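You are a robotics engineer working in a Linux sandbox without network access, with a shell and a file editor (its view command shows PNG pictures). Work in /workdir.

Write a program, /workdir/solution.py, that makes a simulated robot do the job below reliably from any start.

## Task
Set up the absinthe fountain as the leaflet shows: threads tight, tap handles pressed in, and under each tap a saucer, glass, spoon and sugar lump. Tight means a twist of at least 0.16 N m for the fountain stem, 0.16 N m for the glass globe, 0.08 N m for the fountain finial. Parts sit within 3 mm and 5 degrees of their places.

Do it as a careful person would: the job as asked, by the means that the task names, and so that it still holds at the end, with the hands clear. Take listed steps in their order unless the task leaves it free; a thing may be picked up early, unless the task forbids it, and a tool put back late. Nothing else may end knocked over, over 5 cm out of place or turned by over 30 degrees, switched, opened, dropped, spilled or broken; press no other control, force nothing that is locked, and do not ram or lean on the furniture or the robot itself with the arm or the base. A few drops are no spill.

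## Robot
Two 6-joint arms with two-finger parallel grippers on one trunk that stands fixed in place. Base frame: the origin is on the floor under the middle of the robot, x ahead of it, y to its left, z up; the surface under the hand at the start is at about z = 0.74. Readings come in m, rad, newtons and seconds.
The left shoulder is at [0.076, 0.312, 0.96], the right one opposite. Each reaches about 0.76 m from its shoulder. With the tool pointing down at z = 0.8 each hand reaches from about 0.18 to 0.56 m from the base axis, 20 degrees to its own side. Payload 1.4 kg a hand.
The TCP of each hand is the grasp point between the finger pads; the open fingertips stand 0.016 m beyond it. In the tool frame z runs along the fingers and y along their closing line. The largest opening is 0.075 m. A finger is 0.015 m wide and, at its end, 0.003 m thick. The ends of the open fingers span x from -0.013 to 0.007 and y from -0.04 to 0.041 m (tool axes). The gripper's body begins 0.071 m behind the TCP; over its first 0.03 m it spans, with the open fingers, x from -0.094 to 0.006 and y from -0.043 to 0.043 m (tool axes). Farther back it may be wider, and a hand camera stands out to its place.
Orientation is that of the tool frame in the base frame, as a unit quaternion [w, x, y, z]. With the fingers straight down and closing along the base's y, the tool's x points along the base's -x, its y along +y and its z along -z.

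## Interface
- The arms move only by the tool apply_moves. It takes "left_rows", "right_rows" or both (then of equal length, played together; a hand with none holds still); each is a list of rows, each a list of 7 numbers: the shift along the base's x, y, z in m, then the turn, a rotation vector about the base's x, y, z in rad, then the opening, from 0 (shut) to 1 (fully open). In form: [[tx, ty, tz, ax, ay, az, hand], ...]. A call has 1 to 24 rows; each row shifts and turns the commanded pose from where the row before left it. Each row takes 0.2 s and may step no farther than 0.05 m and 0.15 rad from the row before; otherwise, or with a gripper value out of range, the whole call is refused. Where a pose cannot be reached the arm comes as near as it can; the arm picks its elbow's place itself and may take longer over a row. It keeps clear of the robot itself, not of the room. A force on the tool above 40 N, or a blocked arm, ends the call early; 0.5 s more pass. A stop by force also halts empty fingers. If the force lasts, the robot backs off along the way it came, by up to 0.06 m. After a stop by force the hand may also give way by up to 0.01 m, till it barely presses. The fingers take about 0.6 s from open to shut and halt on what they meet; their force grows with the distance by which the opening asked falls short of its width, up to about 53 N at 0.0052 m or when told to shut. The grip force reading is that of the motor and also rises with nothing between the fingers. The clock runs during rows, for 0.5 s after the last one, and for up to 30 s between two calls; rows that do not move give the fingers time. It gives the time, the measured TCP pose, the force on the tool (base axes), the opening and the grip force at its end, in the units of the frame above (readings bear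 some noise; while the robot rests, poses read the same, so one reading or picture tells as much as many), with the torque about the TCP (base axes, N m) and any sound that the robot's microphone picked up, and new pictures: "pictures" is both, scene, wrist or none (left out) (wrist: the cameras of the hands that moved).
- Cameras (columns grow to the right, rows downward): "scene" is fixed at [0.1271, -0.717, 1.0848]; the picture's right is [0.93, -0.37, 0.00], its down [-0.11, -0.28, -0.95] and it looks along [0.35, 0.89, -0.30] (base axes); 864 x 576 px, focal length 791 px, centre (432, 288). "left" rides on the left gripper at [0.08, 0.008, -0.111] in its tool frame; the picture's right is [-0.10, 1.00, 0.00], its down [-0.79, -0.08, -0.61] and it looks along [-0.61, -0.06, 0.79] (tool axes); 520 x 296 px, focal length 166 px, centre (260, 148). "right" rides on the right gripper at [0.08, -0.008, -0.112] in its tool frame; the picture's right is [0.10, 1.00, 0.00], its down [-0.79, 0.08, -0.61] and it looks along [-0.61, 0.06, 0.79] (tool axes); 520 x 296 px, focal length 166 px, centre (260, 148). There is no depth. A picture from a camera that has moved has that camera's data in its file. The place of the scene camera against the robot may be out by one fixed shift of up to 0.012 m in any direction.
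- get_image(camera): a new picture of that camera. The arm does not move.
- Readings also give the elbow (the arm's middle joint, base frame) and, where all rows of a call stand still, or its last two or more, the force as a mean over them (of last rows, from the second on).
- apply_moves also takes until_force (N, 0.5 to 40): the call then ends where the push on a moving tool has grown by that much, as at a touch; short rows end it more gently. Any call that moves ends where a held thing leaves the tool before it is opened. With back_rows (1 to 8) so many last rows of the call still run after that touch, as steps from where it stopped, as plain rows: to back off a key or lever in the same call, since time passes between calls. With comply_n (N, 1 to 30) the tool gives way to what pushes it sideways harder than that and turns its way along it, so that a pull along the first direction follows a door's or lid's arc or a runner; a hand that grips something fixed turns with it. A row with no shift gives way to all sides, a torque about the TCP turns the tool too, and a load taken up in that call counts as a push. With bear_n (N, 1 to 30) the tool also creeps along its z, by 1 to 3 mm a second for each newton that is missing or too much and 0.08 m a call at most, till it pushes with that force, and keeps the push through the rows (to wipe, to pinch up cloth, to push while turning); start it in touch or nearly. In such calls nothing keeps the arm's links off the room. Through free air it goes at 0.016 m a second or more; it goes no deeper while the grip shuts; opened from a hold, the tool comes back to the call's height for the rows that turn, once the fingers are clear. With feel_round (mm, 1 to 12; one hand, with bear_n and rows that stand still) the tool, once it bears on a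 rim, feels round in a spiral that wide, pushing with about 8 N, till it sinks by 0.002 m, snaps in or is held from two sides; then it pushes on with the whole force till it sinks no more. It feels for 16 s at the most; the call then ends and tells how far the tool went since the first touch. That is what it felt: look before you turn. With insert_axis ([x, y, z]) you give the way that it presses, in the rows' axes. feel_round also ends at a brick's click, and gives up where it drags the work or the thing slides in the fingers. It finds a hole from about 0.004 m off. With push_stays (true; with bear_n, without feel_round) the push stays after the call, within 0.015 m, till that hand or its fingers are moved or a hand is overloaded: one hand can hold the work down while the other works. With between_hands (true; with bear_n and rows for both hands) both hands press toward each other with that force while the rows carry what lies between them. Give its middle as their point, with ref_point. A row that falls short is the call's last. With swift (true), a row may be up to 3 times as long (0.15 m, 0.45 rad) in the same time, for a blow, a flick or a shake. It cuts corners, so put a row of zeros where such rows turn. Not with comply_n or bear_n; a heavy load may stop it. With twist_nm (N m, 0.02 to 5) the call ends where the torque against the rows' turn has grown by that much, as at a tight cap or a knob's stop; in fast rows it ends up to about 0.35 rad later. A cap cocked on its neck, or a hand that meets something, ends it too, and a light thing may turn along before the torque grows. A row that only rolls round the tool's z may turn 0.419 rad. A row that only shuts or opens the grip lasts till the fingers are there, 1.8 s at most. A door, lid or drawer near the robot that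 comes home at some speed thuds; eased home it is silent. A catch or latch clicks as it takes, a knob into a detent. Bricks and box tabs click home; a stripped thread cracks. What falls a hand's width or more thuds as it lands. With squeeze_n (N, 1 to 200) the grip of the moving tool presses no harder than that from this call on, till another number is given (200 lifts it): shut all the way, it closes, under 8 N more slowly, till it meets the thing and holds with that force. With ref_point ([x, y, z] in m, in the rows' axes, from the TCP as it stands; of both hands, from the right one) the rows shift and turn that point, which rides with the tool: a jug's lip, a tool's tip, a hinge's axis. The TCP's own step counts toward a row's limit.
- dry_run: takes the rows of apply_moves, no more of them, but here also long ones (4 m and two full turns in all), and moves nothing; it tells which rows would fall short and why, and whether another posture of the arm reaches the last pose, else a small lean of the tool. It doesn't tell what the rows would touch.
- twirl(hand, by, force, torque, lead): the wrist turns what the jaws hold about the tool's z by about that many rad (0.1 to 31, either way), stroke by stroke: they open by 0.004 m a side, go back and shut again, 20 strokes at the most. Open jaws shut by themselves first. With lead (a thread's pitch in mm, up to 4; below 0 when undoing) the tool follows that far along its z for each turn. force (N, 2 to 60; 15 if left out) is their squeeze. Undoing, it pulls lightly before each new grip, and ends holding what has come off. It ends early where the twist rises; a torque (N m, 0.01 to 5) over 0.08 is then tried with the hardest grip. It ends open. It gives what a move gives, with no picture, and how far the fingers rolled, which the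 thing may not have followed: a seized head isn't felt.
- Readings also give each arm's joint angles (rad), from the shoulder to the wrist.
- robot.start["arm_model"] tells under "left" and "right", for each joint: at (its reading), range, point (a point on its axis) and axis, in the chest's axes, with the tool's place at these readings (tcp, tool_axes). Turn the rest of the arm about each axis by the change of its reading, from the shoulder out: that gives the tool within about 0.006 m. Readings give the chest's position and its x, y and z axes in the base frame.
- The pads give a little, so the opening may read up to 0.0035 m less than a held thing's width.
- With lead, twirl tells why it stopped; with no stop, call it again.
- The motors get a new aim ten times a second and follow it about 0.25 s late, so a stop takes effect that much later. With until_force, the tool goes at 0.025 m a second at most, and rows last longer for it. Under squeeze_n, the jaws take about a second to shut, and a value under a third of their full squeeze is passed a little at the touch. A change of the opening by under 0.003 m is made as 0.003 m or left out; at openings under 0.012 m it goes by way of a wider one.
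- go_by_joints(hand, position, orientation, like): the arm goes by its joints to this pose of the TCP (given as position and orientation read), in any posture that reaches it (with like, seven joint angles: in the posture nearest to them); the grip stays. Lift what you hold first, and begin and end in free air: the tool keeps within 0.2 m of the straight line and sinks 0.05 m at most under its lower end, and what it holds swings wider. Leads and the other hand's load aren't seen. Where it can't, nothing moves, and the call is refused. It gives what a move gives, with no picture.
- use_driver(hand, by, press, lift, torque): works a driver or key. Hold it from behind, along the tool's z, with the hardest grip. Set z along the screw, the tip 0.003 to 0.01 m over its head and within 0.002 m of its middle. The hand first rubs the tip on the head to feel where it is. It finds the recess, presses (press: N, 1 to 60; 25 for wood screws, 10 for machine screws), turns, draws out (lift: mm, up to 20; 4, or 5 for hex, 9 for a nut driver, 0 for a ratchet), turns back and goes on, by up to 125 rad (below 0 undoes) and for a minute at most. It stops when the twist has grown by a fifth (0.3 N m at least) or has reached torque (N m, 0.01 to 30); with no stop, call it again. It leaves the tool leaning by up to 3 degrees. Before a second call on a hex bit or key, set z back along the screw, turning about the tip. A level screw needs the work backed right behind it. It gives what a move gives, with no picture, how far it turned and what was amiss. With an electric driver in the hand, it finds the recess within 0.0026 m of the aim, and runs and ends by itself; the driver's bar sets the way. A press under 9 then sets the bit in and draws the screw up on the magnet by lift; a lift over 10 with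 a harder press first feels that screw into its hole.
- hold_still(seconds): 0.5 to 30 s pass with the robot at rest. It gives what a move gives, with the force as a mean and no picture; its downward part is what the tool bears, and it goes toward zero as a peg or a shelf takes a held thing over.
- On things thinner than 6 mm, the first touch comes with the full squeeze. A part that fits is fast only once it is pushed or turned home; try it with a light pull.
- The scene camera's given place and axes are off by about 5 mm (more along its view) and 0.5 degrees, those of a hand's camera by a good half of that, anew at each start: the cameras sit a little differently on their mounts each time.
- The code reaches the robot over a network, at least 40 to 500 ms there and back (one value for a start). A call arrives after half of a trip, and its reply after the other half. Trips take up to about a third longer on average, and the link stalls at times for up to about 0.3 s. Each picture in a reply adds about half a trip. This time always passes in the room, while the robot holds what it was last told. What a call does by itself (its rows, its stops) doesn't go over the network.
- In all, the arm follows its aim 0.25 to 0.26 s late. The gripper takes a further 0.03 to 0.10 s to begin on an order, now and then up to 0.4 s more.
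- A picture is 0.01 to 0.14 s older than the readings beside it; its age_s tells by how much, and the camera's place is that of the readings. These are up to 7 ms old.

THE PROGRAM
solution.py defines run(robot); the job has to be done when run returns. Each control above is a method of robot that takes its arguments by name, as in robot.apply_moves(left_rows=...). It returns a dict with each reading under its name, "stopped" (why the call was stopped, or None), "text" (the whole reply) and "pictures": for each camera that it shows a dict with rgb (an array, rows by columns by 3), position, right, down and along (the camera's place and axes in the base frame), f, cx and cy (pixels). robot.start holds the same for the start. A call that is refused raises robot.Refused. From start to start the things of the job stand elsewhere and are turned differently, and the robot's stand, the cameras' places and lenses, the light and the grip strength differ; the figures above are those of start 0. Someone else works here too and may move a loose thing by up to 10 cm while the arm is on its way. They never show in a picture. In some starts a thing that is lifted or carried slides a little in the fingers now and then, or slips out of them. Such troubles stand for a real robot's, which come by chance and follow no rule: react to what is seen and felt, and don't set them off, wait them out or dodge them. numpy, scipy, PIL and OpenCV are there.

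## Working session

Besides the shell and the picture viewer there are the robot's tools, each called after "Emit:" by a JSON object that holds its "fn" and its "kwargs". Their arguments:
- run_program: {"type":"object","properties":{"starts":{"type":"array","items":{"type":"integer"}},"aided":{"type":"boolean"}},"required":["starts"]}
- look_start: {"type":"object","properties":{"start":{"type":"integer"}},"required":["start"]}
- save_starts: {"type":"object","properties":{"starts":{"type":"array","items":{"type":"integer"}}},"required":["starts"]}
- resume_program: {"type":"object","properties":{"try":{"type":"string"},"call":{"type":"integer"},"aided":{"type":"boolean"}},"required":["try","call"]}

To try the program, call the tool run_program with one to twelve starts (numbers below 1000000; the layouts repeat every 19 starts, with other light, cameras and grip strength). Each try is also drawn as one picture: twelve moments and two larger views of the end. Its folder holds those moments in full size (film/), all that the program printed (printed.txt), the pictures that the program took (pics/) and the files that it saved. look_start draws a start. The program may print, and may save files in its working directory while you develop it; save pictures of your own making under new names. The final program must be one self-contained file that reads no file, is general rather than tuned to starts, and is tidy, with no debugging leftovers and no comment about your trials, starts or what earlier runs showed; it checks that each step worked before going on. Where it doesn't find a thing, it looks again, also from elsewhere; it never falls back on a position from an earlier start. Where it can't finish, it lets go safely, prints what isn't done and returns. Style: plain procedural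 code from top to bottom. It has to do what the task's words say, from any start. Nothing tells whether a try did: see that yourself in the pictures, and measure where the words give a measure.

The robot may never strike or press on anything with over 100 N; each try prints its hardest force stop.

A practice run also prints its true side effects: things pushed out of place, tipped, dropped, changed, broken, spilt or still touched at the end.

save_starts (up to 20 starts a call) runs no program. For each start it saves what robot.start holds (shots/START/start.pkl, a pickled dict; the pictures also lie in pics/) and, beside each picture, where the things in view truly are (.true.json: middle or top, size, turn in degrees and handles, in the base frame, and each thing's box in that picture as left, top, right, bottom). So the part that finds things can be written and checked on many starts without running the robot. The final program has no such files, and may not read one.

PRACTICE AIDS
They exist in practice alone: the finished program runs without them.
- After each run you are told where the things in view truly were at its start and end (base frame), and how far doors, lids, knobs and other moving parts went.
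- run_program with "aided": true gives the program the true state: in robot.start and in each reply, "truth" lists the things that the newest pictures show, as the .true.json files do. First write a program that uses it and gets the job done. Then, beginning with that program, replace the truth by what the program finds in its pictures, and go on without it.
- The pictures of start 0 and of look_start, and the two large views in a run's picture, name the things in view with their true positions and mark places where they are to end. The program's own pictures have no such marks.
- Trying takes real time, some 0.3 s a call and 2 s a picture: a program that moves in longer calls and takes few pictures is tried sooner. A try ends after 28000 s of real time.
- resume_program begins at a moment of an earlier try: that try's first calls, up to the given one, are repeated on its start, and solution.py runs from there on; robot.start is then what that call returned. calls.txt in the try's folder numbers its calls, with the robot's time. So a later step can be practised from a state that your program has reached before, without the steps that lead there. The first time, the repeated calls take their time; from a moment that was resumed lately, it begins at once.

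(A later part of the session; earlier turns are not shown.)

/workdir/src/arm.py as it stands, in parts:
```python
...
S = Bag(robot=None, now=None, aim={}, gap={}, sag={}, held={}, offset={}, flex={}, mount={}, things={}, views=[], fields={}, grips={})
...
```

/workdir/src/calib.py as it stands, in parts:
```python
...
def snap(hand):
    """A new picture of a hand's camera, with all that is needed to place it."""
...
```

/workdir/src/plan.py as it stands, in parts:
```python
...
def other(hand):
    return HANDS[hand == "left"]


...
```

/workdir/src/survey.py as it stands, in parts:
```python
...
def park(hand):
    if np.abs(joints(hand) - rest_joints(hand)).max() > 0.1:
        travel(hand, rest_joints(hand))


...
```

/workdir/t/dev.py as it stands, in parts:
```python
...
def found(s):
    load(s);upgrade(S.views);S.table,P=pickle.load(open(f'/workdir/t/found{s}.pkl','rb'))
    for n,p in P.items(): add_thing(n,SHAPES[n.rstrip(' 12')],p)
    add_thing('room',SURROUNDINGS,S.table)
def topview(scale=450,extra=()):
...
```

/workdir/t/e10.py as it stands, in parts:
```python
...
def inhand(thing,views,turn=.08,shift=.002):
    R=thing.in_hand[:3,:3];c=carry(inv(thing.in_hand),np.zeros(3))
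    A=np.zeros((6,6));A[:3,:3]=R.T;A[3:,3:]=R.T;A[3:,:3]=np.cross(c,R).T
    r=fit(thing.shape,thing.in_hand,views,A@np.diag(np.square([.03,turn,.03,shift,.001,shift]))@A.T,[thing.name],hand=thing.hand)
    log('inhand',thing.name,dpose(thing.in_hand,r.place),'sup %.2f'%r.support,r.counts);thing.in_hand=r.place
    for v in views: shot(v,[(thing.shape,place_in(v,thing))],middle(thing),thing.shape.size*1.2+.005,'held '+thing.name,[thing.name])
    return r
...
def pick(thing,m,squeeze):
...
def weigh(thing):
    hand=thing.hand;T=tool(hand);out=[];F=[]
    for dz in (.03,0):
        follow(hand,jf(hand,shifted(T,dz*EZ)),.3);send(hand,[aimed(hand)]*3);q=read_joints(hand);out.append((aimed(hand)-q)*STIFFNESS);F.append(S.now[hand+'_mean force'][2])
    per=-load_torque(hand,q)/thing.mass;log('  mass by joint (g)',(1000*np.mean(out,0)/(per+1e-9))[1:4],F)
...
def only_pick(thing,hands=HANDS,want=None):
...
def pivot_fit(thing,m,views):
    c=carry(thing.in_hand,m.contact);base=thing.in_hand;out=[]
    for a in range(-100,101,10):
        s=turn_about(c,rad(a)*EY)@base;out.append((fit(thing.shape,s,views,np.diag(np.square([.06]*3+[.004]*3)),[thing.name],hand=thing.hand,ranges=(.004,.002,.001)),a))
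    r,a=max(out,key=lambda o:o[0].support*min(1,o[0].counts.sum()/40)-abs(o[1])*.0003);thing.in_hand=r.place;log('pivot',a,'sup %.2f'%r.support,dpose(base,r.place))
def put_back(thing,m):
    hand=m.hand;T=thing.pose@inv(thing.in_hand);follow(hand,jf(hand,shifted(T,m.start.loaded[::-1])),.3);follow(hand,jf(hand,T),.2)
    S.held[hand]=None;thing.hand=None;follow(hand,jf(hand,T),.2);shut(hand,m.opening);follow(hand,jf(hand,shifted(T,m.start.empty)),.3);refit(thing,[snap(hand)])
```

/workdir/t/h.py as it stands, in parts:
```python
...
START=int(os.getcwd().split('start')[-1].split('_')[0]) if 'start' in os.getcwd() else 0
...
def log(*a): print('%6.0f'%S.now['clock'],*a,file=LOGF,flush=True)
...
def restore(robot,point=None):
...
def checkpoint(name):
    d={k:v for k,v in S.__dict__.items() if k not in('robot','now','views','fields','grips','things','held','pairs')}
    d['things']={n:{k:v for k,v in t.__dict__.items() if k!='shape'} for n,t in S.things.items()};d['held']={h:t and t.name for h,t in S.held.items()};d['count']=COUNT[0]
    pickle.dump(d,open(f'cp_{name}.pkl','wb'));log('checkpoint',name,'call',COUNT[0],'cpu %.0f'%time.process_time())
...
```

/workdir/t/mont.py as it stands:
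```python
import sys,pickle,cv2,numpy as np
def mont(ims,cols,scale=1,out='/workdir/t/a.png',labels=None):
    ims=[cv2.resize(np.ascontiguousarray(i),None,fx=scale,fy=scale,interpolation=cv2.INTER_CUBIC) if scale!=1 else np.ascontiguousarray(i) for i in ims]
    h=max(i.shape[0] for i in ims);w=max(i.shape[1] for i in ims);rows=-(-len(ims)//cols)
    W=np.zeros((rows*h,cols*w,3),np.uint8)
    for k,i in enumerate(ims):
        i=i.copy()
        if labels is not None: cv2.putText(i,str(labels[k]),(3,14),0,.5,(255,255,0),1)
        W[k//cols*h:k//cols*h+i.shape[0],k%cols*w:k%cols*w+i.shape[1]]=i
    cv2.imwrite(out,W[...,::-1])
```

```bash
cd /workdir; cat t/dev.py t/g1.py t/x10.py t/x12.py t/mk.py t/ov.py t/lg.sh; ls runs; ls runs/016*
```

```text
import os
os.environ['OPENBLAS_NUM_THREADS']='1'
import sys,pickle,time,glob,json
sys.path.insert(0,'/workdir/t')
for _m in open('/workdir/src/ORDER').read().split():
    exec(compile(open(f'/workdir/src/{_m}.py').read(),f'/workdir/src/{_m}.py','exec'))
from mont import mont
np.set_printoptions(precision=3,suppress=True,linewidth=200)
def reset():
    for h in HANDS: S.offset[h]=np.zeros(6);S.flex[h]=USUAL_FLEX.copy();S.mount[h]=nominal_mount(h);S.held[h]=None
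def truth(start):
    out={}
    for c in ['scene','left','right']:
        for t in json.load(open(f'/workdir/shots/{start%19}/pics/000_{c}.true.json'))['things']:
            out[(t['name'],tuple(t['centre']))]=t
    return list(out.values())
def load(start,run='006'):
    d=pickle.load(open(f'/workdir/runs/{run if start<12 else "008"}_start{start}/survey.pkl','rb'))
    S.offset,S.flex,S.mount,S.views,S.now,S.aim,S.gap=d['offset'],d['flex'],d['mount'],d['views'],d['now'],d['aim'],d['gap']
    S.held={h:None for h in HANDS};S.sag={h:np.zeros(6) for h in HANDS};S.things={};S.fields={};S.calibration=d['cal'];S.pairs=d['pairs']
    return d
def cloud():
    P=S.pairs;V=S.views
    first=np.cumsum([0]+[len(v.spots) for v in V[:30]]);spots=np.concatenate([v.spots for v in V[:30]]);T=np.array([v.pose for v in V])
    a=np.einsum('nij,nj->ni',T[P[:,0],:3,:3],spots[first[P[:,0]]+P[:,1]]);b=np.einsum('nij,nj->ni',T[P[:,2],:3,:3],spots[first[P[:,2]]+P[:,3]])
    ca,cb=T[P[:,0],:3,3],T[P[:,2],:3,3];n=np.cross(a,b);nn=(n*n).sum(1)
    ta=(np.cross(cb-ca,b)*n).sum(1)/nn;tb=(np.cross(cb-ca,a)*n).sum(1)/nn
    ok=(nn>0.3**2)&(ta>0.05)&(tb>0.05)&(ta<.6)&(tb<.6)
    return ((ca+a*ta[:,None]+cb+b*tb[:,None])/2)[ok]
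def rectify(v,T,xs,ys):
    G=np.stack([*np.meshgrid(xs,ys),np.zeros((len(ys),len(xs)))],-1)
    u,d=project(v,G@T[:3,:3].T+T[:3,3]);u=np.float32(u);u[d<.02]=-99
    return cv2.remap(v.rgb,u[...,0],u[...,1],cv2.INTER_CUBIC),cv2.remap(1-hand_mask(v),u[...,0],u[...,1],cv2.INTER_NEAREST)>0,d
def ortho(views,T,xs,ys):
    A=[]
    for v in views:
        im,ok,d=rectify(v,T,xs,ys);A.append(np.where((ok&(d<.5))[...,None],np.float32(im),np.nan))
    import warnings;warnings.simplefilter('ignore')
    return np.uint8(np.nan_to_num(np.nanmedian(A,0)))
def grid(im,xs,ys,step,every=1):
    im=np.ascontiguousarray(im);ov=im.copy()
    for ax,vals in enumerate((xs,ys)):
        for k in range(int(np.ceil(min(vals)/step)),int(np.floor(max(vals)/step))+1):
            p=int(round((k*step-vals[0])/(vals[1]-vals[0])))
            cv2.line(ov,*([(p,0),(p,9999)] if ax==0 else [(0,p),(9999,p)]),(0,255,255) if k%every==0 else (0,140,140),1)
            if k%every==0: cv2.putText(im,'%g'%round(k*step*1000),(p+2,10) if ax==0 else (0,p-2),0,.38,(255,255,0),1);cv2.putText(ov,'%g'%round(k*step*1000),(p+2,10) if ax==0 else (0,p-2),0,.38,(255,255,0),1)
    return cv2.addWeighted(im,.7,ov,.3,0)
def close():
    load(0);return pickle.load(open('/workdir/runs/007_start0/close.pkl','rb'))
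def facing(v,X,up=EZ):
    z=unit(X-v.pose[:3,3]);x=unit(np.cross(z,up));return pose(np.stack([x,np.cross(z,x),z],1),X)
def upgrade(V):
    for v in V:
        if hasattr(v,'tools'): v.mask=hand_mask(v);continue
        P=v.pose.copy();T=v.tool.copy();q=v.q.copy()
        v.time=1.0;v.gaps={v.hand:v.gap,other(v.hand):.075};v.facing=rest_joints(other(v.hand))-S.offset[other(v.hand)];v.facing_torque=np.zeros(6)
        place_view(v);v.pose,v.tool,v.q=P,T,q;v.tools[v.hand]=T;prepare(v)
    return V
def overlay(v,items,X,r,size=380,aspect=.76,up=EZ,skip=()):
    T=facing(v,X,up);xs=np.linspace(-r,r,size);k=int(size*(1-aspect)/2);ys=xs[k:size-k];im=rectify(v,T,xs,ys)[0];eye=v.pose[:3,3]
    for form,place in items:
        e=edges_in(v,form,place,screens_before(v,carry(place,form.centre),form.size,skip),most=600);d=e.points-eye;P=eye+d*(((X-eye)@T[:3,2])/(d@T[:3,2]))[:,None];L=carry(inv(T),P)
        for (x,y,_),o in zip(L,e.outline): cv2.circle(im,(int((x-xs[0])/(xs[1]-xs[0])*16),int((y-ys[0])/(xs[1]-xs[0])*16)),12,(0,255,0) if o else (255,0,255),-1,cv2.LINE_AA,4)
    return im
def found(s):
    load(s);upgrade(S.views);S.table,P=pickle.load(open(f'/workdir/t/found{s}.pkl','rb'))
    for n,p in P.items(): add_thing(n,SHAPES[n.rstrip(' 12')],p)
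    add_thing('room',SURROUNDINGS,S.table)
def topview(scale=450,extra=()):
    im=np.full((int(.75*scale),int(1.45*scale),3),30,np.uint8);px=lambda P:np.int32(np.c_[(.98-P[:,1])*scale,(.88-P[:,0])*scale])
    cv2.fillConvexPoly(im,cv2.convexHull(px(carry(S.table,TABLE.corners))),(70,75,85))
    for h in HANDS:
        for r in (.5,.6,.7): cv2.circle(im,tuple(px(np.array([[.06,.3*SIDE[h]]]))[0]),int(r*scale),(0,110,0) if h=='left' else (110,0,0),1)
    col={GOLD:(230,180,0),STEEL:(170,190,200),GLASS:(90,200,230),WHITE:(235,235,235),WOOD:(150,100,60),RED:(255,0,0),BLUE:(0,0,255),BLACK:(0,0,0),GREY:(120,120,120)}
    A=[(carry(t.pose,t.shape.skin),t.shape.paints) for t in S.things.values() if t.kind in SHAPES]+[(P,np.full(len(P),RED)) for P in extra]
    P=np.concatenate([a for a,_ in A]);M=np.concatenate([m for _,m in A]);o=np.argsort(P[:,2])
    for (u,v),m in zip(px(P[o]),M[o]): cv2.circle(im,(int(u),int(v)),0,col[m],-1)
    return im
def state(run,cp):
    d=pickle.load(open(f'/workdir/runs/{run}/cp_{cp}.pkl','rb'));things=d.pop('things');held=d.pop('held');S.__dict__.update(d);S.things={}
    for n,t in things.items(): add_thing(n,SURROUNDINGS if n=='room' else SHAPES[n.rstrip(' 12')],t['pose']).__dict__.update(t)
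    S.held={h:S.things.get(n) for h,n in held.items()}
    C=pickle.load(open(f'/workdir/runs/{run}/calls.pkl','rb'));S.now=[c[3] for c in C if c[0]<=S.count and c[1]!='get_image'][-1]
    S.views=pickle.load(open(f'/workdir/runs/{run}/views.pkl','rb'));return S.views
def dpose(A,B):
    return 'd%s r%s'%(((B[:3,3]-A[:3,3])*1000).round(1),np.degrees(rotvec(B[:3,:3]@A[:3,:3].T)).round(2))
exec(open('/workdir/t/dev.py').read())
STEPS=[('stem',(0,0,20,0),.03,('plinth',)),('bar',(0,0,230,0),.045,('stem',)),('washer',(0,0,252,0),.02,('stem','bar')),('globe',(0,0,251.4,0),.025,('stem','washer','bar')),
('handle 1',(86,0,238.7,0),.025,('bar',)),('handle 2',(-86,0,238.7,0),.025,('bar',)),('guard',(0,0,277,0),.125,('globe',)),('lid',(0,0,383.8,0),.025,('globe',)),('finial',(0,0,411.8,0),.02,('lid',)),
('saucer 1',(117.5,0,17,0),.02,('plinth',)),('saucer 2',(-117.5,0,17,0),.02,('plinth',)),('glass 1',(117.5,0,21.3,0),.03,('saucer 1',)),('glass 2',(-117.5,0,21.3,0),.03,('saucer 2',)),
('spoon 1',(117.5,0,145.8,90),.02,('glass 1',)),('spoon 2',(-117.5,0,145.8,90),.02,('glass 2',)),('sugar 1',(117.5,0,148.8,0),.015,('spoon 1',)),('sugar 2',(-117.5,0,148.8,0),.015,('spoon 2',))]
def desc(m,w):
    T=w.place@m.frame;return 'p%3.0f'%np.degrees(np.arcsin(-T[2,2]))
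if __name__=='__main__':
  for s in eval(sys.argv[1]):
    found(s);P=S.things['plinth'].pose
    if P[1,0]>0: P=P@at(turn=(0,0,180))
    print('start',s)
    for n,(x,y,z,a),entry,skip in STEPS:
        t=S.things[n];G=P@at(x,y,z,(0,0,a));t0=time.time()
        if len(sys.argv)<3 or t.kind in sys.argv[2:]:
            m=plan_move(t,Bag(places=like_places(t.shape,G),entry=entry,skip=skip,hands=['left'],final=True))
            out='NONE'
            if m:
                out=' => '.join('%s c%.1f at%s %s-%s'%(k.hand[0],k.cost,(k.contact*1000).round().astype(int),desc(k,k.start),desc(k,k.end)) for k in [m]+([m.follower] if hasattr(m,'follower') else []))
            print('  %-9s %4.1fs %s'%(n,time.time()-t0,out),len(S.grips[t.kind].cost));sys.stdout.flush()
        t.pose=G
def main(robot):
    restore(robot);park('right');stem,pl=S.things['stem'],S.things['plinth'];h='left'
    HOLDS['stem']=[across(120,150,20)]
    G=pl.pose@at(z=20);places=like_places(stem.shape,G)
    m=plan_move(stem,Bag(places=places,entry=.03,skip=('plinth',),hands=['left'],final=True));log('plan',m.contact*1000,m.goal.final,np.degrees(np.arcsin(-(m.end.place@m.frame)[2,2])))
    pick(stem,m,40)
    place,span=stroke_of(h,inv(stem.in_hand),G,.04,['stem'],.03)
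    travel(h,jf(h,shifted(place@inv(stem.in_hand),.03*up())),.7,.015)
    checkpoint('over')
    travel('right',helper('right',carry(pl.pose,np.array([0,0,.035])),.1,(-.2,-1,.3)));send('right',[aimed('right')]*2)
    for k in range(2):
        G=nearest_like(stem,pl.pose@at(z=20));T=shifted(G@inv(stem.in_hand),.02*up());follow(h,jf(h,T),.3);settle(h,jf(h,T),stem.in_hand[:3,3]);log('  settled',dpose(T,tool(h)),S.sag[h]*1000)
        a,b=snap(h),snap('right');inhand(stem,[a,b])
        r=fit(pl.shape,pl.pose,[a,b],doubt(pl.pose,.002,.002,.005,.01,up()),['plinth'],ranges=(.002,.001,.0005,.0003));log('plinth',dpose(pl.pose,r.place),r.support,r.counts)
        pl.pose=r.place
        for v in (b,): shot(v,[(STUD,pl.pose),(stem.shape,place_in(v,stem))],carry(pl.pose,np.array([0,0,.035])),.035,'stud',['plinth','stem'])
    G=nearest_like(stem,pl.pose@at(z=20));T0=G@inv(stem.in_hand);T=shifted(T0,.016*up());follow(h,jf(h,T),.3);settle(h,jf(h,T),stem.in_hand[:3,3]);checkpoint('aligned')
    rel=lambda:dpose(G,world_pose(stem))
    for z in (13,10,7):
        follow(h,jf(h,shifted(T0,z/1000*up())),.2);log('down',z,rel(),felt(h))
    z=(world_pose(stem)[:3,3]-G[:3,3])@up();T=shifted(T0,z*up())
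    follow(h,jf(h,T),.2,np.r_[0,0,0,-5*up()]);log('push',rel(),felt(h))
    b=snap('right');shot(b,[(STUD,pl.pose),(stem.shape,place_in(b,stem))],carry(pl.pose,np.array([0,0,.035])),.035,'stud',['plinth','stem'])
    checkpoint('pushed');park('right')
    for a in range(20,int(np.degrees(span))+1,20):
        z=(world_pose(stem)[:3,3]-G[:3,3])@up();T=turn_about(G[:3,3],-up()*rad(a))@shifted(T0,z*up());q=jf(h,T)
        if clearance(h,q,skip=['plinth'])[0]<.005: break
        follow(h,q,.5,np.r_[0,0,0,-5*up()]);log('turn',a,rel(),felt(h))
    follow(h,jf(h,T),.2);checkpoint('turned');follow(h,jf(h,T),.2,np.r_[0,0,0,5*up()]);log('pull',rel(),felt(h))
def main(robot):
    restore(robot,'/workdir/runs/014_start3/cp_s8.pkl');stem,pl=S.things['stem'],S.things['plinth'];h='left'
    G=pl.pose@at(z=20);frame=inv(stem.in_hand);z=.0045
    place,span=stroke_of(h,frame,G,.04,['stem']);total=1160
    arc=lambda a,z:jf(h,shifted(place,z*up())@pose(axis_turn(2,-np.atleast_1d(a)))@frame)
    for n in range(4):
        if n: follow(h,arc(np.linspace(span,0,12),z),.8);settle(h,arc(0,z)[0],tolerance=.0015);checkpoint('s%d'%n)
        shut(h,0,60);k=1 if n==0 else 10
        for a in np.linspace(0,span,k+1)[1:]:
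            r=follow(h,arc(np.linspace(a-span/k,a,12//k+1),z),.6);total+=np.degrees(span)/k
            log('turn %.0f lag %.1f'%(total,np.degrees(rotvec(tool(h)[:3,:3]@fk(h,arc(a,0)[0])[:3,:3].T))[2]),S.now['left_force'],S.now['left_moment'][2])
        shut(h,.04)
import sys
parts=["import os\nos.environ['OPENBLAS_NUM_THREADS']='1'\n"]+[open(f'/workdir/src/{m}.py').read().strip('\n') for m in open('/workdir/src/ORDER').read().split()]
parts+=[open('/workdir/t/'+f).read() for f in sys.argv[1:]]
open('/workdir/solution.py','w').write('\n\n\n'.join(parts)+'\n')
import sys,glob,cv2
sys.path.insert(0,'/workdir/t');from mont import mont
fs=sorted(glob.glob('/workdir/runs/%s/ov/*.jpg'%sys.argv[1]))
if len(sys.argv)>2: fs=[fs[i] for i in eval(sys.argv[2]) if i<len(fs)]
mont([cv2.imread(f)[...,::-1] for f in fs],int(sys.argv[3]) if len(sys.argv)>3 else 4)
#!/bin/bash
# usage: lg.sh run [tail lines]
d=$(ls -d /workdir/runs/$1* | tail -1); tail -n ${2:-200} $d/log.txt | cut -c1-${3:-200}
002_start6
003_start0
004_start3
004_start6
004_start7
005_start6
006_start0
006_start1
006_start10
006_start11
006_start2
006_start3
006_start4
006_start5
006_start6
006_start7
006_start8
006_start9
007_start0
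008_start12
008_start13
008_start14
008_start15
008_start16
008_start17
008_start18
009_start5
010_start3
010_start5
011_start5
012_start3
013_start3
014_start3
015_start3
016_start0
calls.pkl
calls.txt
film
film.png
log.txt
ov
pics
printed.txt
solution.py
views.pkl
```

View /workdir/start0/pics/000_scene.png

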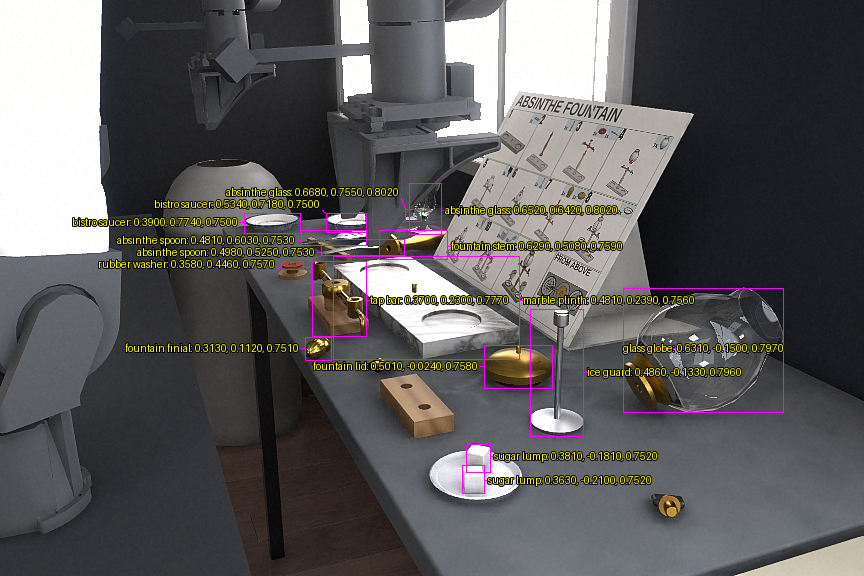

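```bash
cd /workdir; cat t/v10.py; cat > t/v12.py <<'E'
exec(open('/workdir/t/dev.py').read())
ims=[]
L=eval(sys.argv[1])
for s in L:
    found(s);im=topview(360);cv2.putText(im,str(s),(5,20),0,.7,(255,255,0),2);ims.append(im)
mont(ims,3)
E
python3 t/v12.py "range(0,12)"; cp t/a.png t/b.png; python3 t/v12.py "range(12,19)"
```

```text
exec(open('/workdir/t/dev.py').read())
ims=[]
for s in eval(sys.argv[1]):
    found(s);ims.append(topview(430))
mont(ims,3,1.0,labels=[str(s) for s in eval(sys.argv[1])])
```

View /workdir/t/b.png

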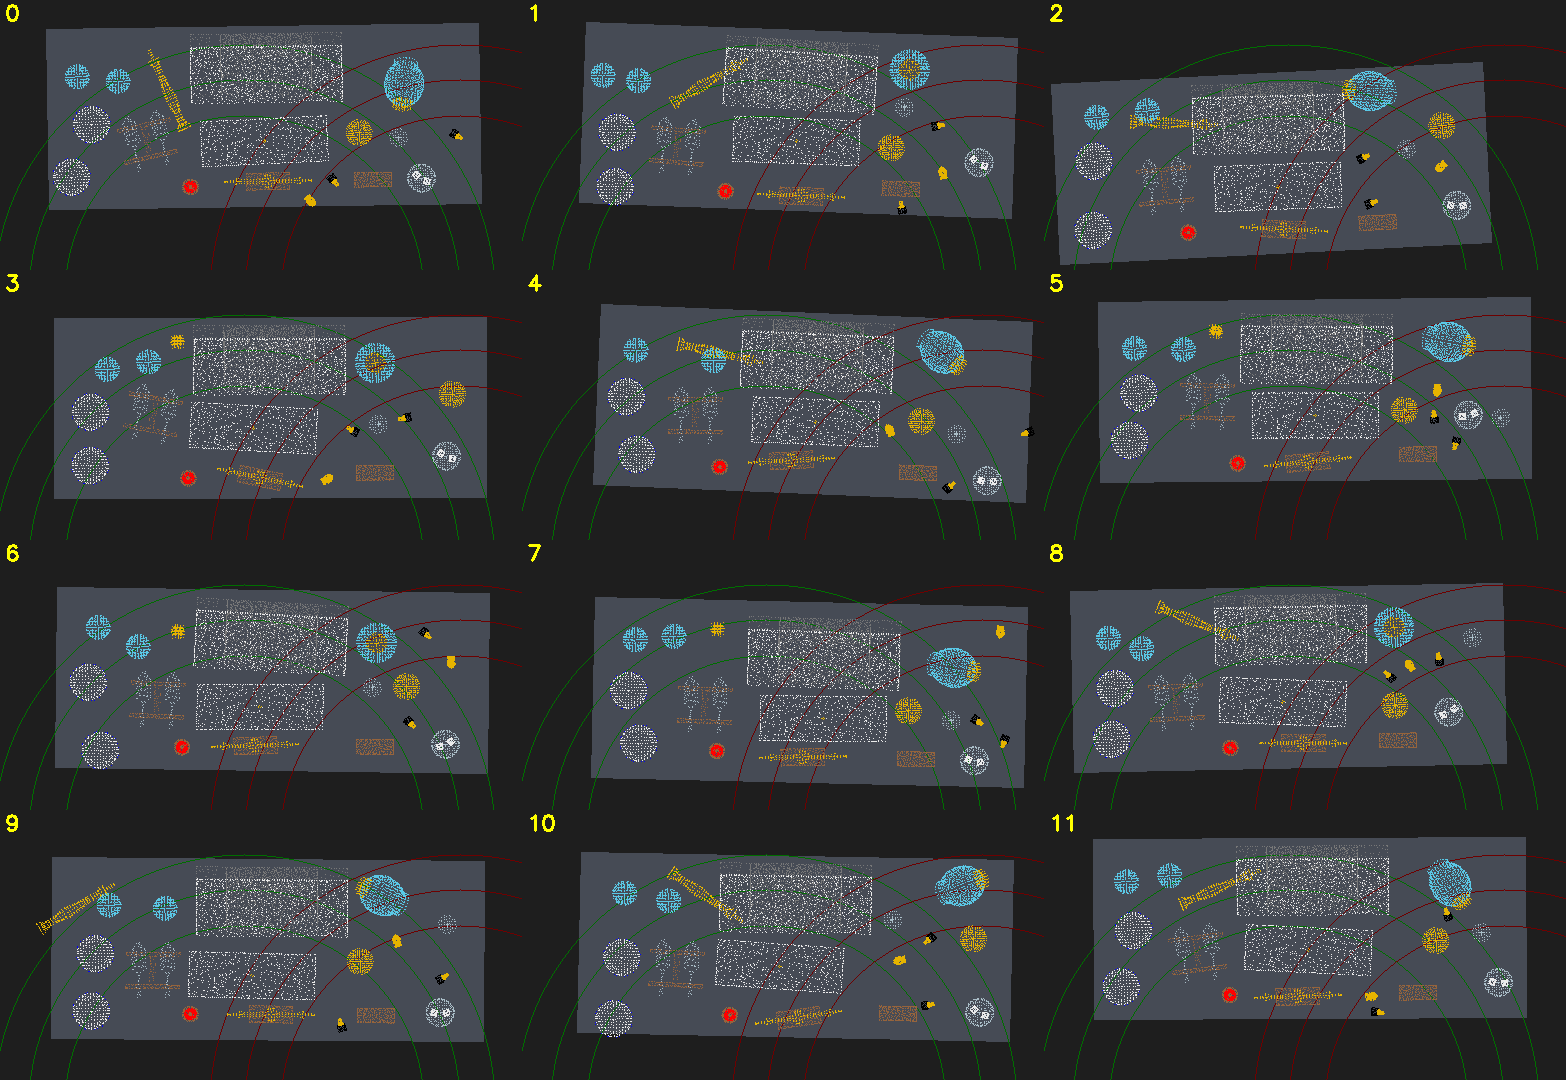

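```bash
cd /workdir; cat > t/x13.py <<'E'
def main(robot):
    restore(robot);park('right')
    L={0:[('stem',60),('globe',40)],1:[('globe',30),('stem',60)],5:[('saucer 2',30),('glass 2',20),('spoon 1',30),('sugar 1',6)]}[START]
    for name,squeeze in L:
        t=S.things[name];m=only_pick(t)
        if not m: log('no pick',name);continue
        try:
            park(other(m.hand));pick(t,m,squeeze)
            try: weigh(t)
            except Trouble as e: log(e)
            if name in('stem','globe'):
                v=snap(m.hand);pivot_fit(t,m,[v]);inhand(t,[v]);checkpoint(name)
            put_back(t,m)
        except Trouble as e: log(e);break
E
python3 t/mk.py h.py e10.py x13.py
```

```text
(no output)
```

Emit:
{"fn": "run_program", "kwargs": {"starts": [0,1,5]}}

```text
start 0: the program ran to its end; ended at 72 s after 47 calls; force stops 0; side effects: none; picture: runs/017_start0/film.png
truly, at the start (base frame, m): marble plinth middle [0.481, 0.239, 0.756], turned -88.0 degrees; tap bar middle [0.37, 0.23, 0.777], turned -90.0 degrees; rubber washer middle [0.358, 0.446, 0.757], turned -112.0 degrees; ice guard middle [0.486, -0.133, 0.796], turned -138.0 degrees; fountain lid middle [0.501, -0.024, 0.758], turned -90.0 degrees; bistro saucer middle [0.39, 0.774, 0.75], turned 50.0 degrees; absinthe glass middle [0.652, 0.642, 0.802], turned 125.0 degrees; absinthe spoon middle [0.481, 0.603, 0.753], turned -168.0 degrees; sugar lump middle [0.381, -0.181, 0.752], turned -136.0 degrees; bistro saucer middle [0.534, 0.718, 0.75], turned -86.0 degrees; absinthe glass middle [0.668, 0.755, 0.802], turned 88.0 degrees; absinthe spoon middle [0.498, 0.525, 0.753], turned -168.0 degrees; sugar lump middle [0.363, -0.21, 0.752], turned -106.0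 degrees; fountain stem middle [0.629, 0.508, 0.759], turned 24.0 degrees; glass globe middle [0.631, -0.15, 0.797], turned 84.0 degrees; fountain finial middle [0.313, 0.112, 0.751], turned 42.0 degrees
truly, at the end (base frame, m): marble plinth middle [0.481, 0.239, 0.756], turned -88.0 degrees; tap bar middle [0.37, 0.23, 0.777], turned -90.0 degrees; rubber washer middle [0.358, 0.446, 0.757], turned -112.0 degrees; ice guard middle [0.486, -0.133, 0.796], turned -138.0 degrees; fountain lid middle [0.501, -0.024, 0.758], turned -90.0 degrees; bistro saucer middle [0.39, 0.774, 0.75], turned 50.0 degrees; absinthe glass middle [0.652, 0.642, 0.802], turned 125.0 degrees; absinthe spoon middle [0.481, 0.603, 0.753], turned -168.0 degrees; sugar lump middle [0.381, -0.181, 0.752], turned -136.0 degrees; bistro saucer middle [0.534, 0.718, 0.75], turned -86.0 degrees; absinthe glass middle [0.668, 0.755, 0.802], turned 88.0 degrees; absinthe spoon middle [0.498, 0.525, 0.753], turned -168.0 degrees; sugar lump middle [0.363, -0.21, 0.752], turned -106.0 degrees; fountain stem middle [0.631, 0.506, 0.759], turned -46.0 degrees; glass globe middle [0.63, -0.151, 0.797], turned 83.0 degrees; fountain finial middle [0.313, 0.112, 0.751], turned 42.0 degrees

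start 1: the program ran to its end; ended at 82 s after 52 calls; force stops 0; side effects: none; picture: runs/017_start1/film.png
truly, at the start (base frame, m): marble plinth middle [0.492, 0.233, 0.756], turned -90.0 degrees; tap bar middle [0.341, 0.214, 0.777], turned -90.0 degrees; rubber washer middle [0.346, 0.426, 0.757], turned -81.0 degrees; ice guard middle [0.595, -0.063, 0.796], turned 95.0 degrees; fountain lid middle [0.482, -0.031, 0.758], turned -32.0 degrees; bistro saucer middle [0.348, 0.733, 0.75], turned 97.0 degrees; absinthe glass middle [0.642, 0.68, 0.802], turned 104.0 degrees; absinthe spoon middle [0.471, 0.603, 0.753], turned 177.0 degrees; sugar lump middle [0.459, -0.26, 0.752], turned -135.0 degrees; bistro saucer middle [0.499, 0.732, 0.75], turned 138.0 degrees; absinthe glass middle [0.655, 0.778, 0.802], turned -13.0 degrees; absinthe spoon middle [0.468, 0.523, 0.753], turned 177.0 degrees; sugar lump middle [0.442, -0.29, 0.752], turned -105.0 degrees; fountain stem middle [0.649, 0.481, 0.76], turned -57.0 degrees; glass globe middle [0.7, -0.074, 0.81], turned -86.0 degrees; fountain finial middle [0.419, -0.176, 0.751], turned -164.0 degrees
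truly, at the end (base frame, m): marble plinth middle [0.492, 0.233, 0.756], turned -90.0 degrees; tap bar middle [0.341, 0.214, 0.777], turned -90.0 degrees; rubber washer middle [0.346, 0.426, 0.757], turned -81.0 degrees; ice guard middle [0.595, -0.063, 0.796], turned 95.0 degrees; fountain lid middle [0.482, -0.031, 0.758], turned -32.0 degrees; bistro saucer middle [0.348, 0.733, 0.75], turned 97.0 degrees; absinthe glass middle [0.642, 0.68, 0.802], turned 104.0 degrees; absinthe spoon middle [0.471, 0.603, 0.753], turned 177.0 degrees; sugar lump middle [0.459, -0.26, 0.752], turned -135.0 degrees; bistro saucer middle [0.499, 0.732, 0.75], turned 138.0 degrees; absinthe glass middle [0.655, 0.778, 0.802], turned -13.0 degrees; absinthe spoon middle [0.468, 0.523, 0.753], turned 177.0 degrees; sugar lump middle [0.442, -0.29, 0.752], turned -105.0 degrees; fountain stem middle [0.646, 0.478, 0.76], turned -132.0 degrees; glass globe middle [0.7, -0.076, 0.81], turned -86.0 degrees; fountain finial middle [0.419, -0.176, 0.751], turned -164.0 degrees

start 5: the program ran to its end; ended at 146 s after 95 calls; force stops 0; side effects: none; picture: runs/017_start5/film.png
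truly, at the start (base frame, m): marble plinth middle [0.481, 0.224, 0.756], turned -90.0 degrees; tap bar middle [0.351, 0.246, 0.777], turned -85.0 degrees; rubber washer middle [0.35, 0.442, 0.757], turned -110.0 degrees; ice guard middle [0.468, -0.293, 0.796], turned 174.0 degrees; fountain lid middle [0.493, -0.024, 0.758], turned -107.0 degrees; bistro saucer middle [0.417, 0.741, 0.75], turned -84.0 degrees; absinthe glass middle [0.665, 0.591, 0.802], turned 6.0 degrees; absinthe spoon middle [0.526, 0.564, 0.753], turned 178.0 degrees; sugar lump middle [0.474, -0.186, 0.752], turned -92.0 degrees; bistro saucer middle [0.547, 0.713, 0.75], turned -97.0 degrees; absinthe glass middle [0.67, 0.727, 0.802], turned 0.0 degrees; absinthe spoon middle [0.523, 0.484, 0.753], turned 178.0 degrees; sugar lump middle [0.482, -0.219, 0.752], turned -62.0 degrees; fountain stem middle [0.718, 0.498, 0.86], turned -155.0 degrees; glass globe middle [0.679, -0.152, 0.797], turned 169.0 degrees; fountain finial middle [0.545, -0.116, 0.751], turned -4.0 degrees
truly, at the end (base frame, m): marble plinth middle [0.481, 0.224, 0.756], turned -90.0 degrees; tap bar middle [0.351, 0.246, 0.777], turned -85.0 degrees; rubber washer middle [0.35, 0.442, 0.757], turned -110.0 degrees; ice guard middle [0.468, -0.293, 0.796], turned 174.0 degrees; fountain lid middle [0.493, -0.024, 0.758], turned -107.0 degrees; bistro saucer middle [0.431, 0.742, 0.75], turned -84.0 degrees; absinthe glass middle [0.665, 0.593, 0.802], turned 7.0 degrees; absinthe spoon middle [0.526, 0.564, 0.753], turned 178.0 degrees; sugar lump middle [0.474, -0.186, 0.752], turned -92.0 degrees; bistro saucer middle [0.547, 0.713, 0.75], turned -97.0 degrees; absinthe glass middle [0.67, 0.727, 0.802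], turned 0.0 degrees; absinthe spoon middle [0.524, 0.484, 0.753], turned 178.0 degrees; sugar lump middle [0.482, -0.219, 0.752], turned -62.0 degrees; fountain stem middle [0.718, 0.498, 0.86], turned -155.0 degrees; glass globe middle [0.679, -0.152, 0.797], turned 169.0 degrees; fountain finial middle [0.545, -0.116, 0.751], turned -4.0 degrees
```

```bash
cd /workdir; for s in 0 1 5; do t/lg.sh 017_start$s; echo; done; python3 t/ov.py 017_start5 "range(20)" 5; cp t/a.png t/b.png; python3 t/ov.py 017_start0 "range(20)" 5
```

```text
     3 ===== stem left cost 0.6 [ 0.  0. 96.] pitch 64 closing tilt 0 depth 8
     8 refit stem d[0.5 0.6 0.4] r[ 0.  -0.1 -0.2] sup 0.60 [147]
    15 refit stem d[-0.4  0.6 -0.2] r[ 0.1 -0.1 -0.1] sup 0.41 [150 208]
    17   expected width 30.9 F[0.45, 0.37, 0.38] M[-0.01, -0.07, -0.04] gap 30.8 grip 53
    20   lifted d[-1.  -0.  -0.8] r[-0.   0.3 -0. ] F[0.37, 0.23, -4.88] M[0.01, 0.03, -0.04] gap 30.8 grip 53
    20 inhand stem d[ 1.   0.2 -0.6] r[-0.3 -0.2 -0.2] sup 0.51 [200]
    26   mass by joint (g) [349.2 639.6 358.3] [-4.09, -3.88]
    26 pivot 0 sup 0.48 d[ 0.   0.1 -0.1] r[-0.1  0.  -0.1]
    26 inhand stem d[ 0.  -0.  -0.1] r[-0. -0. -0.] sup 0.50 [198]
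    26 checkpoint stem call 19 cpu 2
    36 refit stem d[ 2.3 -1.5  0.2] r[-0.   0.   0.3] sup 0.55 [159]
    36 ===== globe right cost 1.9 [0.  0.  2.3] pitch 49 closing tilt 14 depth 10
    46 refit globe d[-1.1  0.9  0.4] r[ 0.   0.2 -0.4] sup 0.45 [213]
    49 refit globe d[-0.7  0.   0.4] r[0.  0.3 0.2] sup 0.49 [215 148]
    51   expected width 52.4 F[0.68, 0.02, 0.1] M[-0.07, 0.03, 0.02] gap 48.2 grip 37
    55   lifted d[ -6.7  -2.1 -13.6] r[-0.8  1.8 -0.3] F[-0.14, 0.03, -4.79] M[0.02, 0.22, 0.03] gap 48.2 grip 37
    55 inhand globe d[ 0.5 -0.8  0.1] r[ 0.3  0.7 -0.3] sup 0.47 [109]
    62   mass by joint (g) [412.8 436.7 427.2] [-4.84, -3.37]
    62 pivot 0 sup 0.48 d[-0.2 -0.3  0.1] r[0.  0.7 0.2]
    62 inhand globe d[-0.1  0.1  0.1] r[-0.   0.3  0. ] sup 0.47 [106]
    62 checkpoint globe call 41 cpu 3
    72 refit globe d[-0.7 -2.1  0.4] r[0.  0.1 0.1] sup 0.44 [208]

     3 ===== globe right cost 1.0 [  0.    0.  136.5] pitch -3 closing tilt 0 depth 5
    12 refit globe d[ 2.1  2.2 -0.5] r[ 0. -0.  0.] sup 0.18 [216]
    18 refit globe d[-0.1  0.6 -0.3] r[ 0.1 -0.1  0.1] sup 0.17 [217 265]
    20   expected width 65.6 F[-0.34, -0.31, 0.25] M[-0.07, 0.0, 0.03] gap 66.8 grip 30
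    20    #13 apply_moves stops so far: 1 | stopped in row 10 (right hand): the arm was blocked; the commanded pose is now the measured one
    23    #14 apply_moves stops so far: 1
    24   lifted d[ -6.1   0.8 -26.5] r[-1.1  3.7  0.2] F[-0.79, 0.11, -0.77] M[0.05, -0.01, 0.0] gap 66.8 grip 31
    24 inhand globe d[0.2 0.6 1.4] r[ 0.  -0.9  0.3] sup 0.17 [258]
    24    #16 apply_moves stops so far: 1
    27    #17 apply_moves stops so far: 2 | stopped in row 3 (right hand): the arm was blocked; the commanded pose is now the measured one
    29    #18 apply_moves stops so far: 3 | stopped in row 7 (right hand): the arm was blocked; the commanded pose is now the measured one
    31    #19 apply_moves stops so far: 3
    32   mass by joint (g) [-0.2 -1.9 -0. ] [-4.89, -0.6]
    32 pivot 0 sup 0.16 d[1.9 0.1 1.6] r[ 0.  -1.7  0.3]
    32 inhand globe d[0.5 0.4 0.2] r[ 0.  -0.3  0.2] sup 0.17 [252]
    32 checkpoint globe call 20 cpu 3
    32    #21 apply_moves stops so far: 4 | stopped in row 12 (right hand): the arm was blocked; the commanded pose is now the measured one
    36    #22 apply_moves stops so far: 5 | stopped in row 9 (right hand): the arm was blocked; the commanded pose is now the measured one
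    39    #23 apply_moves stops so far: 5
    40    #24 apply_moves stops so far: 5
    41    #25 apply_moves stops so far: 5
    44 refit globe d[ 0.1 -0.9  0.3] r[ 0.  -0.1  0. ] sup 0.11 [213]
    44 ===== stem left cost 1.6 [ 0.   0.  94.3] pitch 61 closing tilt -29 depth 13
    44    #27 apply_moves stops so far: 5
    49    #28 apply_moves stops so far: 5
    53    #29 apply_moves stops so far: 5
    54 refit stem d[-0.3 -0.1  0.1] r[-0.  -0.   0.1] sup 0.58 [162]
    54    #31 apply_moves stops so far: 5
    56    #32 apply_moves stops so far: 5
    57    #33 apply_moves stops so far: 5
    58    #34 apply_moves stops so far: 5
    59    #35 apply_moves stops so far: 5
    60    #36 apply_moves stops so far: 5
    61 refit stem d[ 0.2 -0.   0.1] r[0.  0.  0.1] sup 0.55 [163 115]
    61    #38 apply_moves stops so far: 5
    63   expected width 31.0 F[-0.83, -0.28, 0.03] M[-0.04, -0.05, 0.03] gap 30.9 grip 50
    63    #39 apply_moves stops so far: 5
    65    #40 apply_moves stops so far: 5
    66   lifted d[ 0.8 -0.3  1.3] r[-0.  -0.5 -0.7] F[0.02, 0.4, -4.49] M[0.02, 0.05, -0.01] gap 30.9 grip 50
    66 inhand stem d[ 1.4  0.5 -1.7] r[-0.6 -0.3  0.2] sup 0.62 [95]
    66    #42 apply_moves stops so far: 5
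    68    #43 apply_moves stops so far: 5
    69    #44 apply_moves stops so far: 5
    71    #45 apply_moves stops so far: 5
    72   mass by joint (g) [519.1 482.4 421.5] [-4.84, -4.22]
    72 pivot 0 sup 0.59 d[-0.3 -0.1 -0.4] r[-0.  -0.3  0.3]
    72 inhand stem d[ 0.  -0.  -0.1] r[-0.  -0.1  0. ] sup 0.60 [97]
    72 checkpoint stem call 46 cpu 4
    72    #47 apply_moves stops so far: 5
    74    #48 apply_moves stops so far: 5
    76    #49 apply_moves stops so far: 5
    78    #50 apply_moves stops so far: 5
    79    #51 apply_moves stops so far: 5
    82 refit stem d[-3.7  0.4  0.2] r[-0.  -0.  -0.2] sup 0.53 [168]

     3 ===== saucer 2 left cost 1.6 [ 0.  47.8 15.7] pitch 36 closing tilt -54 depth 12
     9 refit saucer 2 d[0.1 1.  0.4] r[ 0.  -0.1 -0. ] sup 0.33 [126]
    16 refit saucer 2 d[0.1 0.2 0.2] r[ 0.2 -0.1  0.2] sup 0.33 [143 123]
    20   expected width 3.8 F[0.29, 1.48, -0.29] M[-0.02, 0.01, -0.01] gap 3.0 grip 29
    23   lifted d[-0.6 -1.4 -0.5] r[0.1 0.  0. ] F[0.54, 0.68, -1.43] M[0.02, 0.04, 0.0] gap 3.0 grip 29
    23 inhand saucer 2 d[ 1.7  0.8 -0. ] r[-0.6  1.4  0. ] sup 0.08 [132]
    29   mass by joint (g) [124.7 196.1  24.5] [-1.38, -0.26]
    38 refit saucer 2 d[2.  0.1 0.5] r[ 0.1 -0.1  0. ] sup 0.12 [138]
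    38 ===== glass 2 left cost 1.0 [ 0.   0.  84.4] pitch 20 closing tilt 1 depth 5
    45 refit glass 2 d[-0.4  0.1  0.1] r[-0.1 -0.  -0.1] sup 0.17 [296]
    49 refit glass 2 d[-0.2  1.   0.1] r[0.  0.  0.1] sup 0.14 [295 299]
    52   expected width 61.5 F[-0.5, -0.42, 0.5] M[-0.01, -0.01, 0.0] gap 63.4 grip 16
    56   lifted d[ -2.2   0.4 -12.6] r[-0.5  1.1  0.2] F[0.32, -0.02, -2.46] M[-0.04, -0.01, 0.04] gap 63.4 grip 16
    56 inhand glass 2 d[-0.8 -0.6  1. ] r[ 0.1 -0.5 -0.7] sup 0.24 [258]
    62   mass by joint (g) [204.6 262.4 181.9] [-2.71, -1.45]
    72 refit glass 2 d[-0.1  0.7  0.3] r[ 0.  -0.1 -0.1] sup 0.17 [293]
    72 ===== spoon 1 left cost 0.6 [-57.2   0.    1. ] pitch 89 closing tilt 0 depth 10
    77 refit spoon 1 d[ 0.4 -0.6  0.4] r[-0.  -0.2 -0.5] sup 0.42 [173]
    88 refit spoon 1 d[0.2 0.2 0. ] r[ 0.  -0.   0.1] sup 0.39 [167 167]
    92   expected width 10.7 F[0.84, 0.68, -0.13] M[-0.05, 0.03, -0.04] gap 9.6 grip 33
    95   lifted d[-1.   0.1  0. ] r[ 0.1  0.1 -0.2] F[1.82, 0.57, -0.5] M[0.01, -0.02, -0.03] gap 9.6 grip 34
    95 inhand spoon 1 d[-0.8  0.4 -0.2] r[-0.2 -0.4 -0.1] sup 0.33 [81]
   101   mass by joint (g) [   0.8  170.5 -809.7] [-0.57, -0.15]
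   109 refit spoon 1 d[0.2 0.  0.3] r[-0.  -0.1 -0.6] sup 0.41 [169]
   109 ===== sugar 1 right cost 1.1 [ 0.   0.  10.9] pitch 89 closing tilt 1 depth 12
   122 refit sugar 1 d[ 0.6  0.7 -0. ] r[0.1 0.  1.3] sup 0.35 [51]
   125 refit sugar 1 d[ 0.   0.4 -0.2] r[0.  0.  0.6] sup 0.38 [49 60]
   128   expected width 15.6 F[-0.35, -0.13, 0.42] M[0.05, 0.01, 0.02] gap 15.8 grip 7
   131   lifted d[-1.4 -0.6 -4.5] r[-0.2  0.5 -0.6] F[0.44, 0.04, -0.51] M[0.02, 0.0, 0.03] gap 15.8 grip 7
   131 inhand sugar 1 d[-0.5 -0.  -0.2] r[ 0.1  0.1 -0.2] sup 0.33 [28]
   137   mass by joint (g) [  -105.     367.4 -65193.7] [-0.29, 0.21]
   145 refit sugar 1 d[-0.3 -0.3 -0. ] r[ 0.   0.  -0.9] sup 0.33 [50]
```

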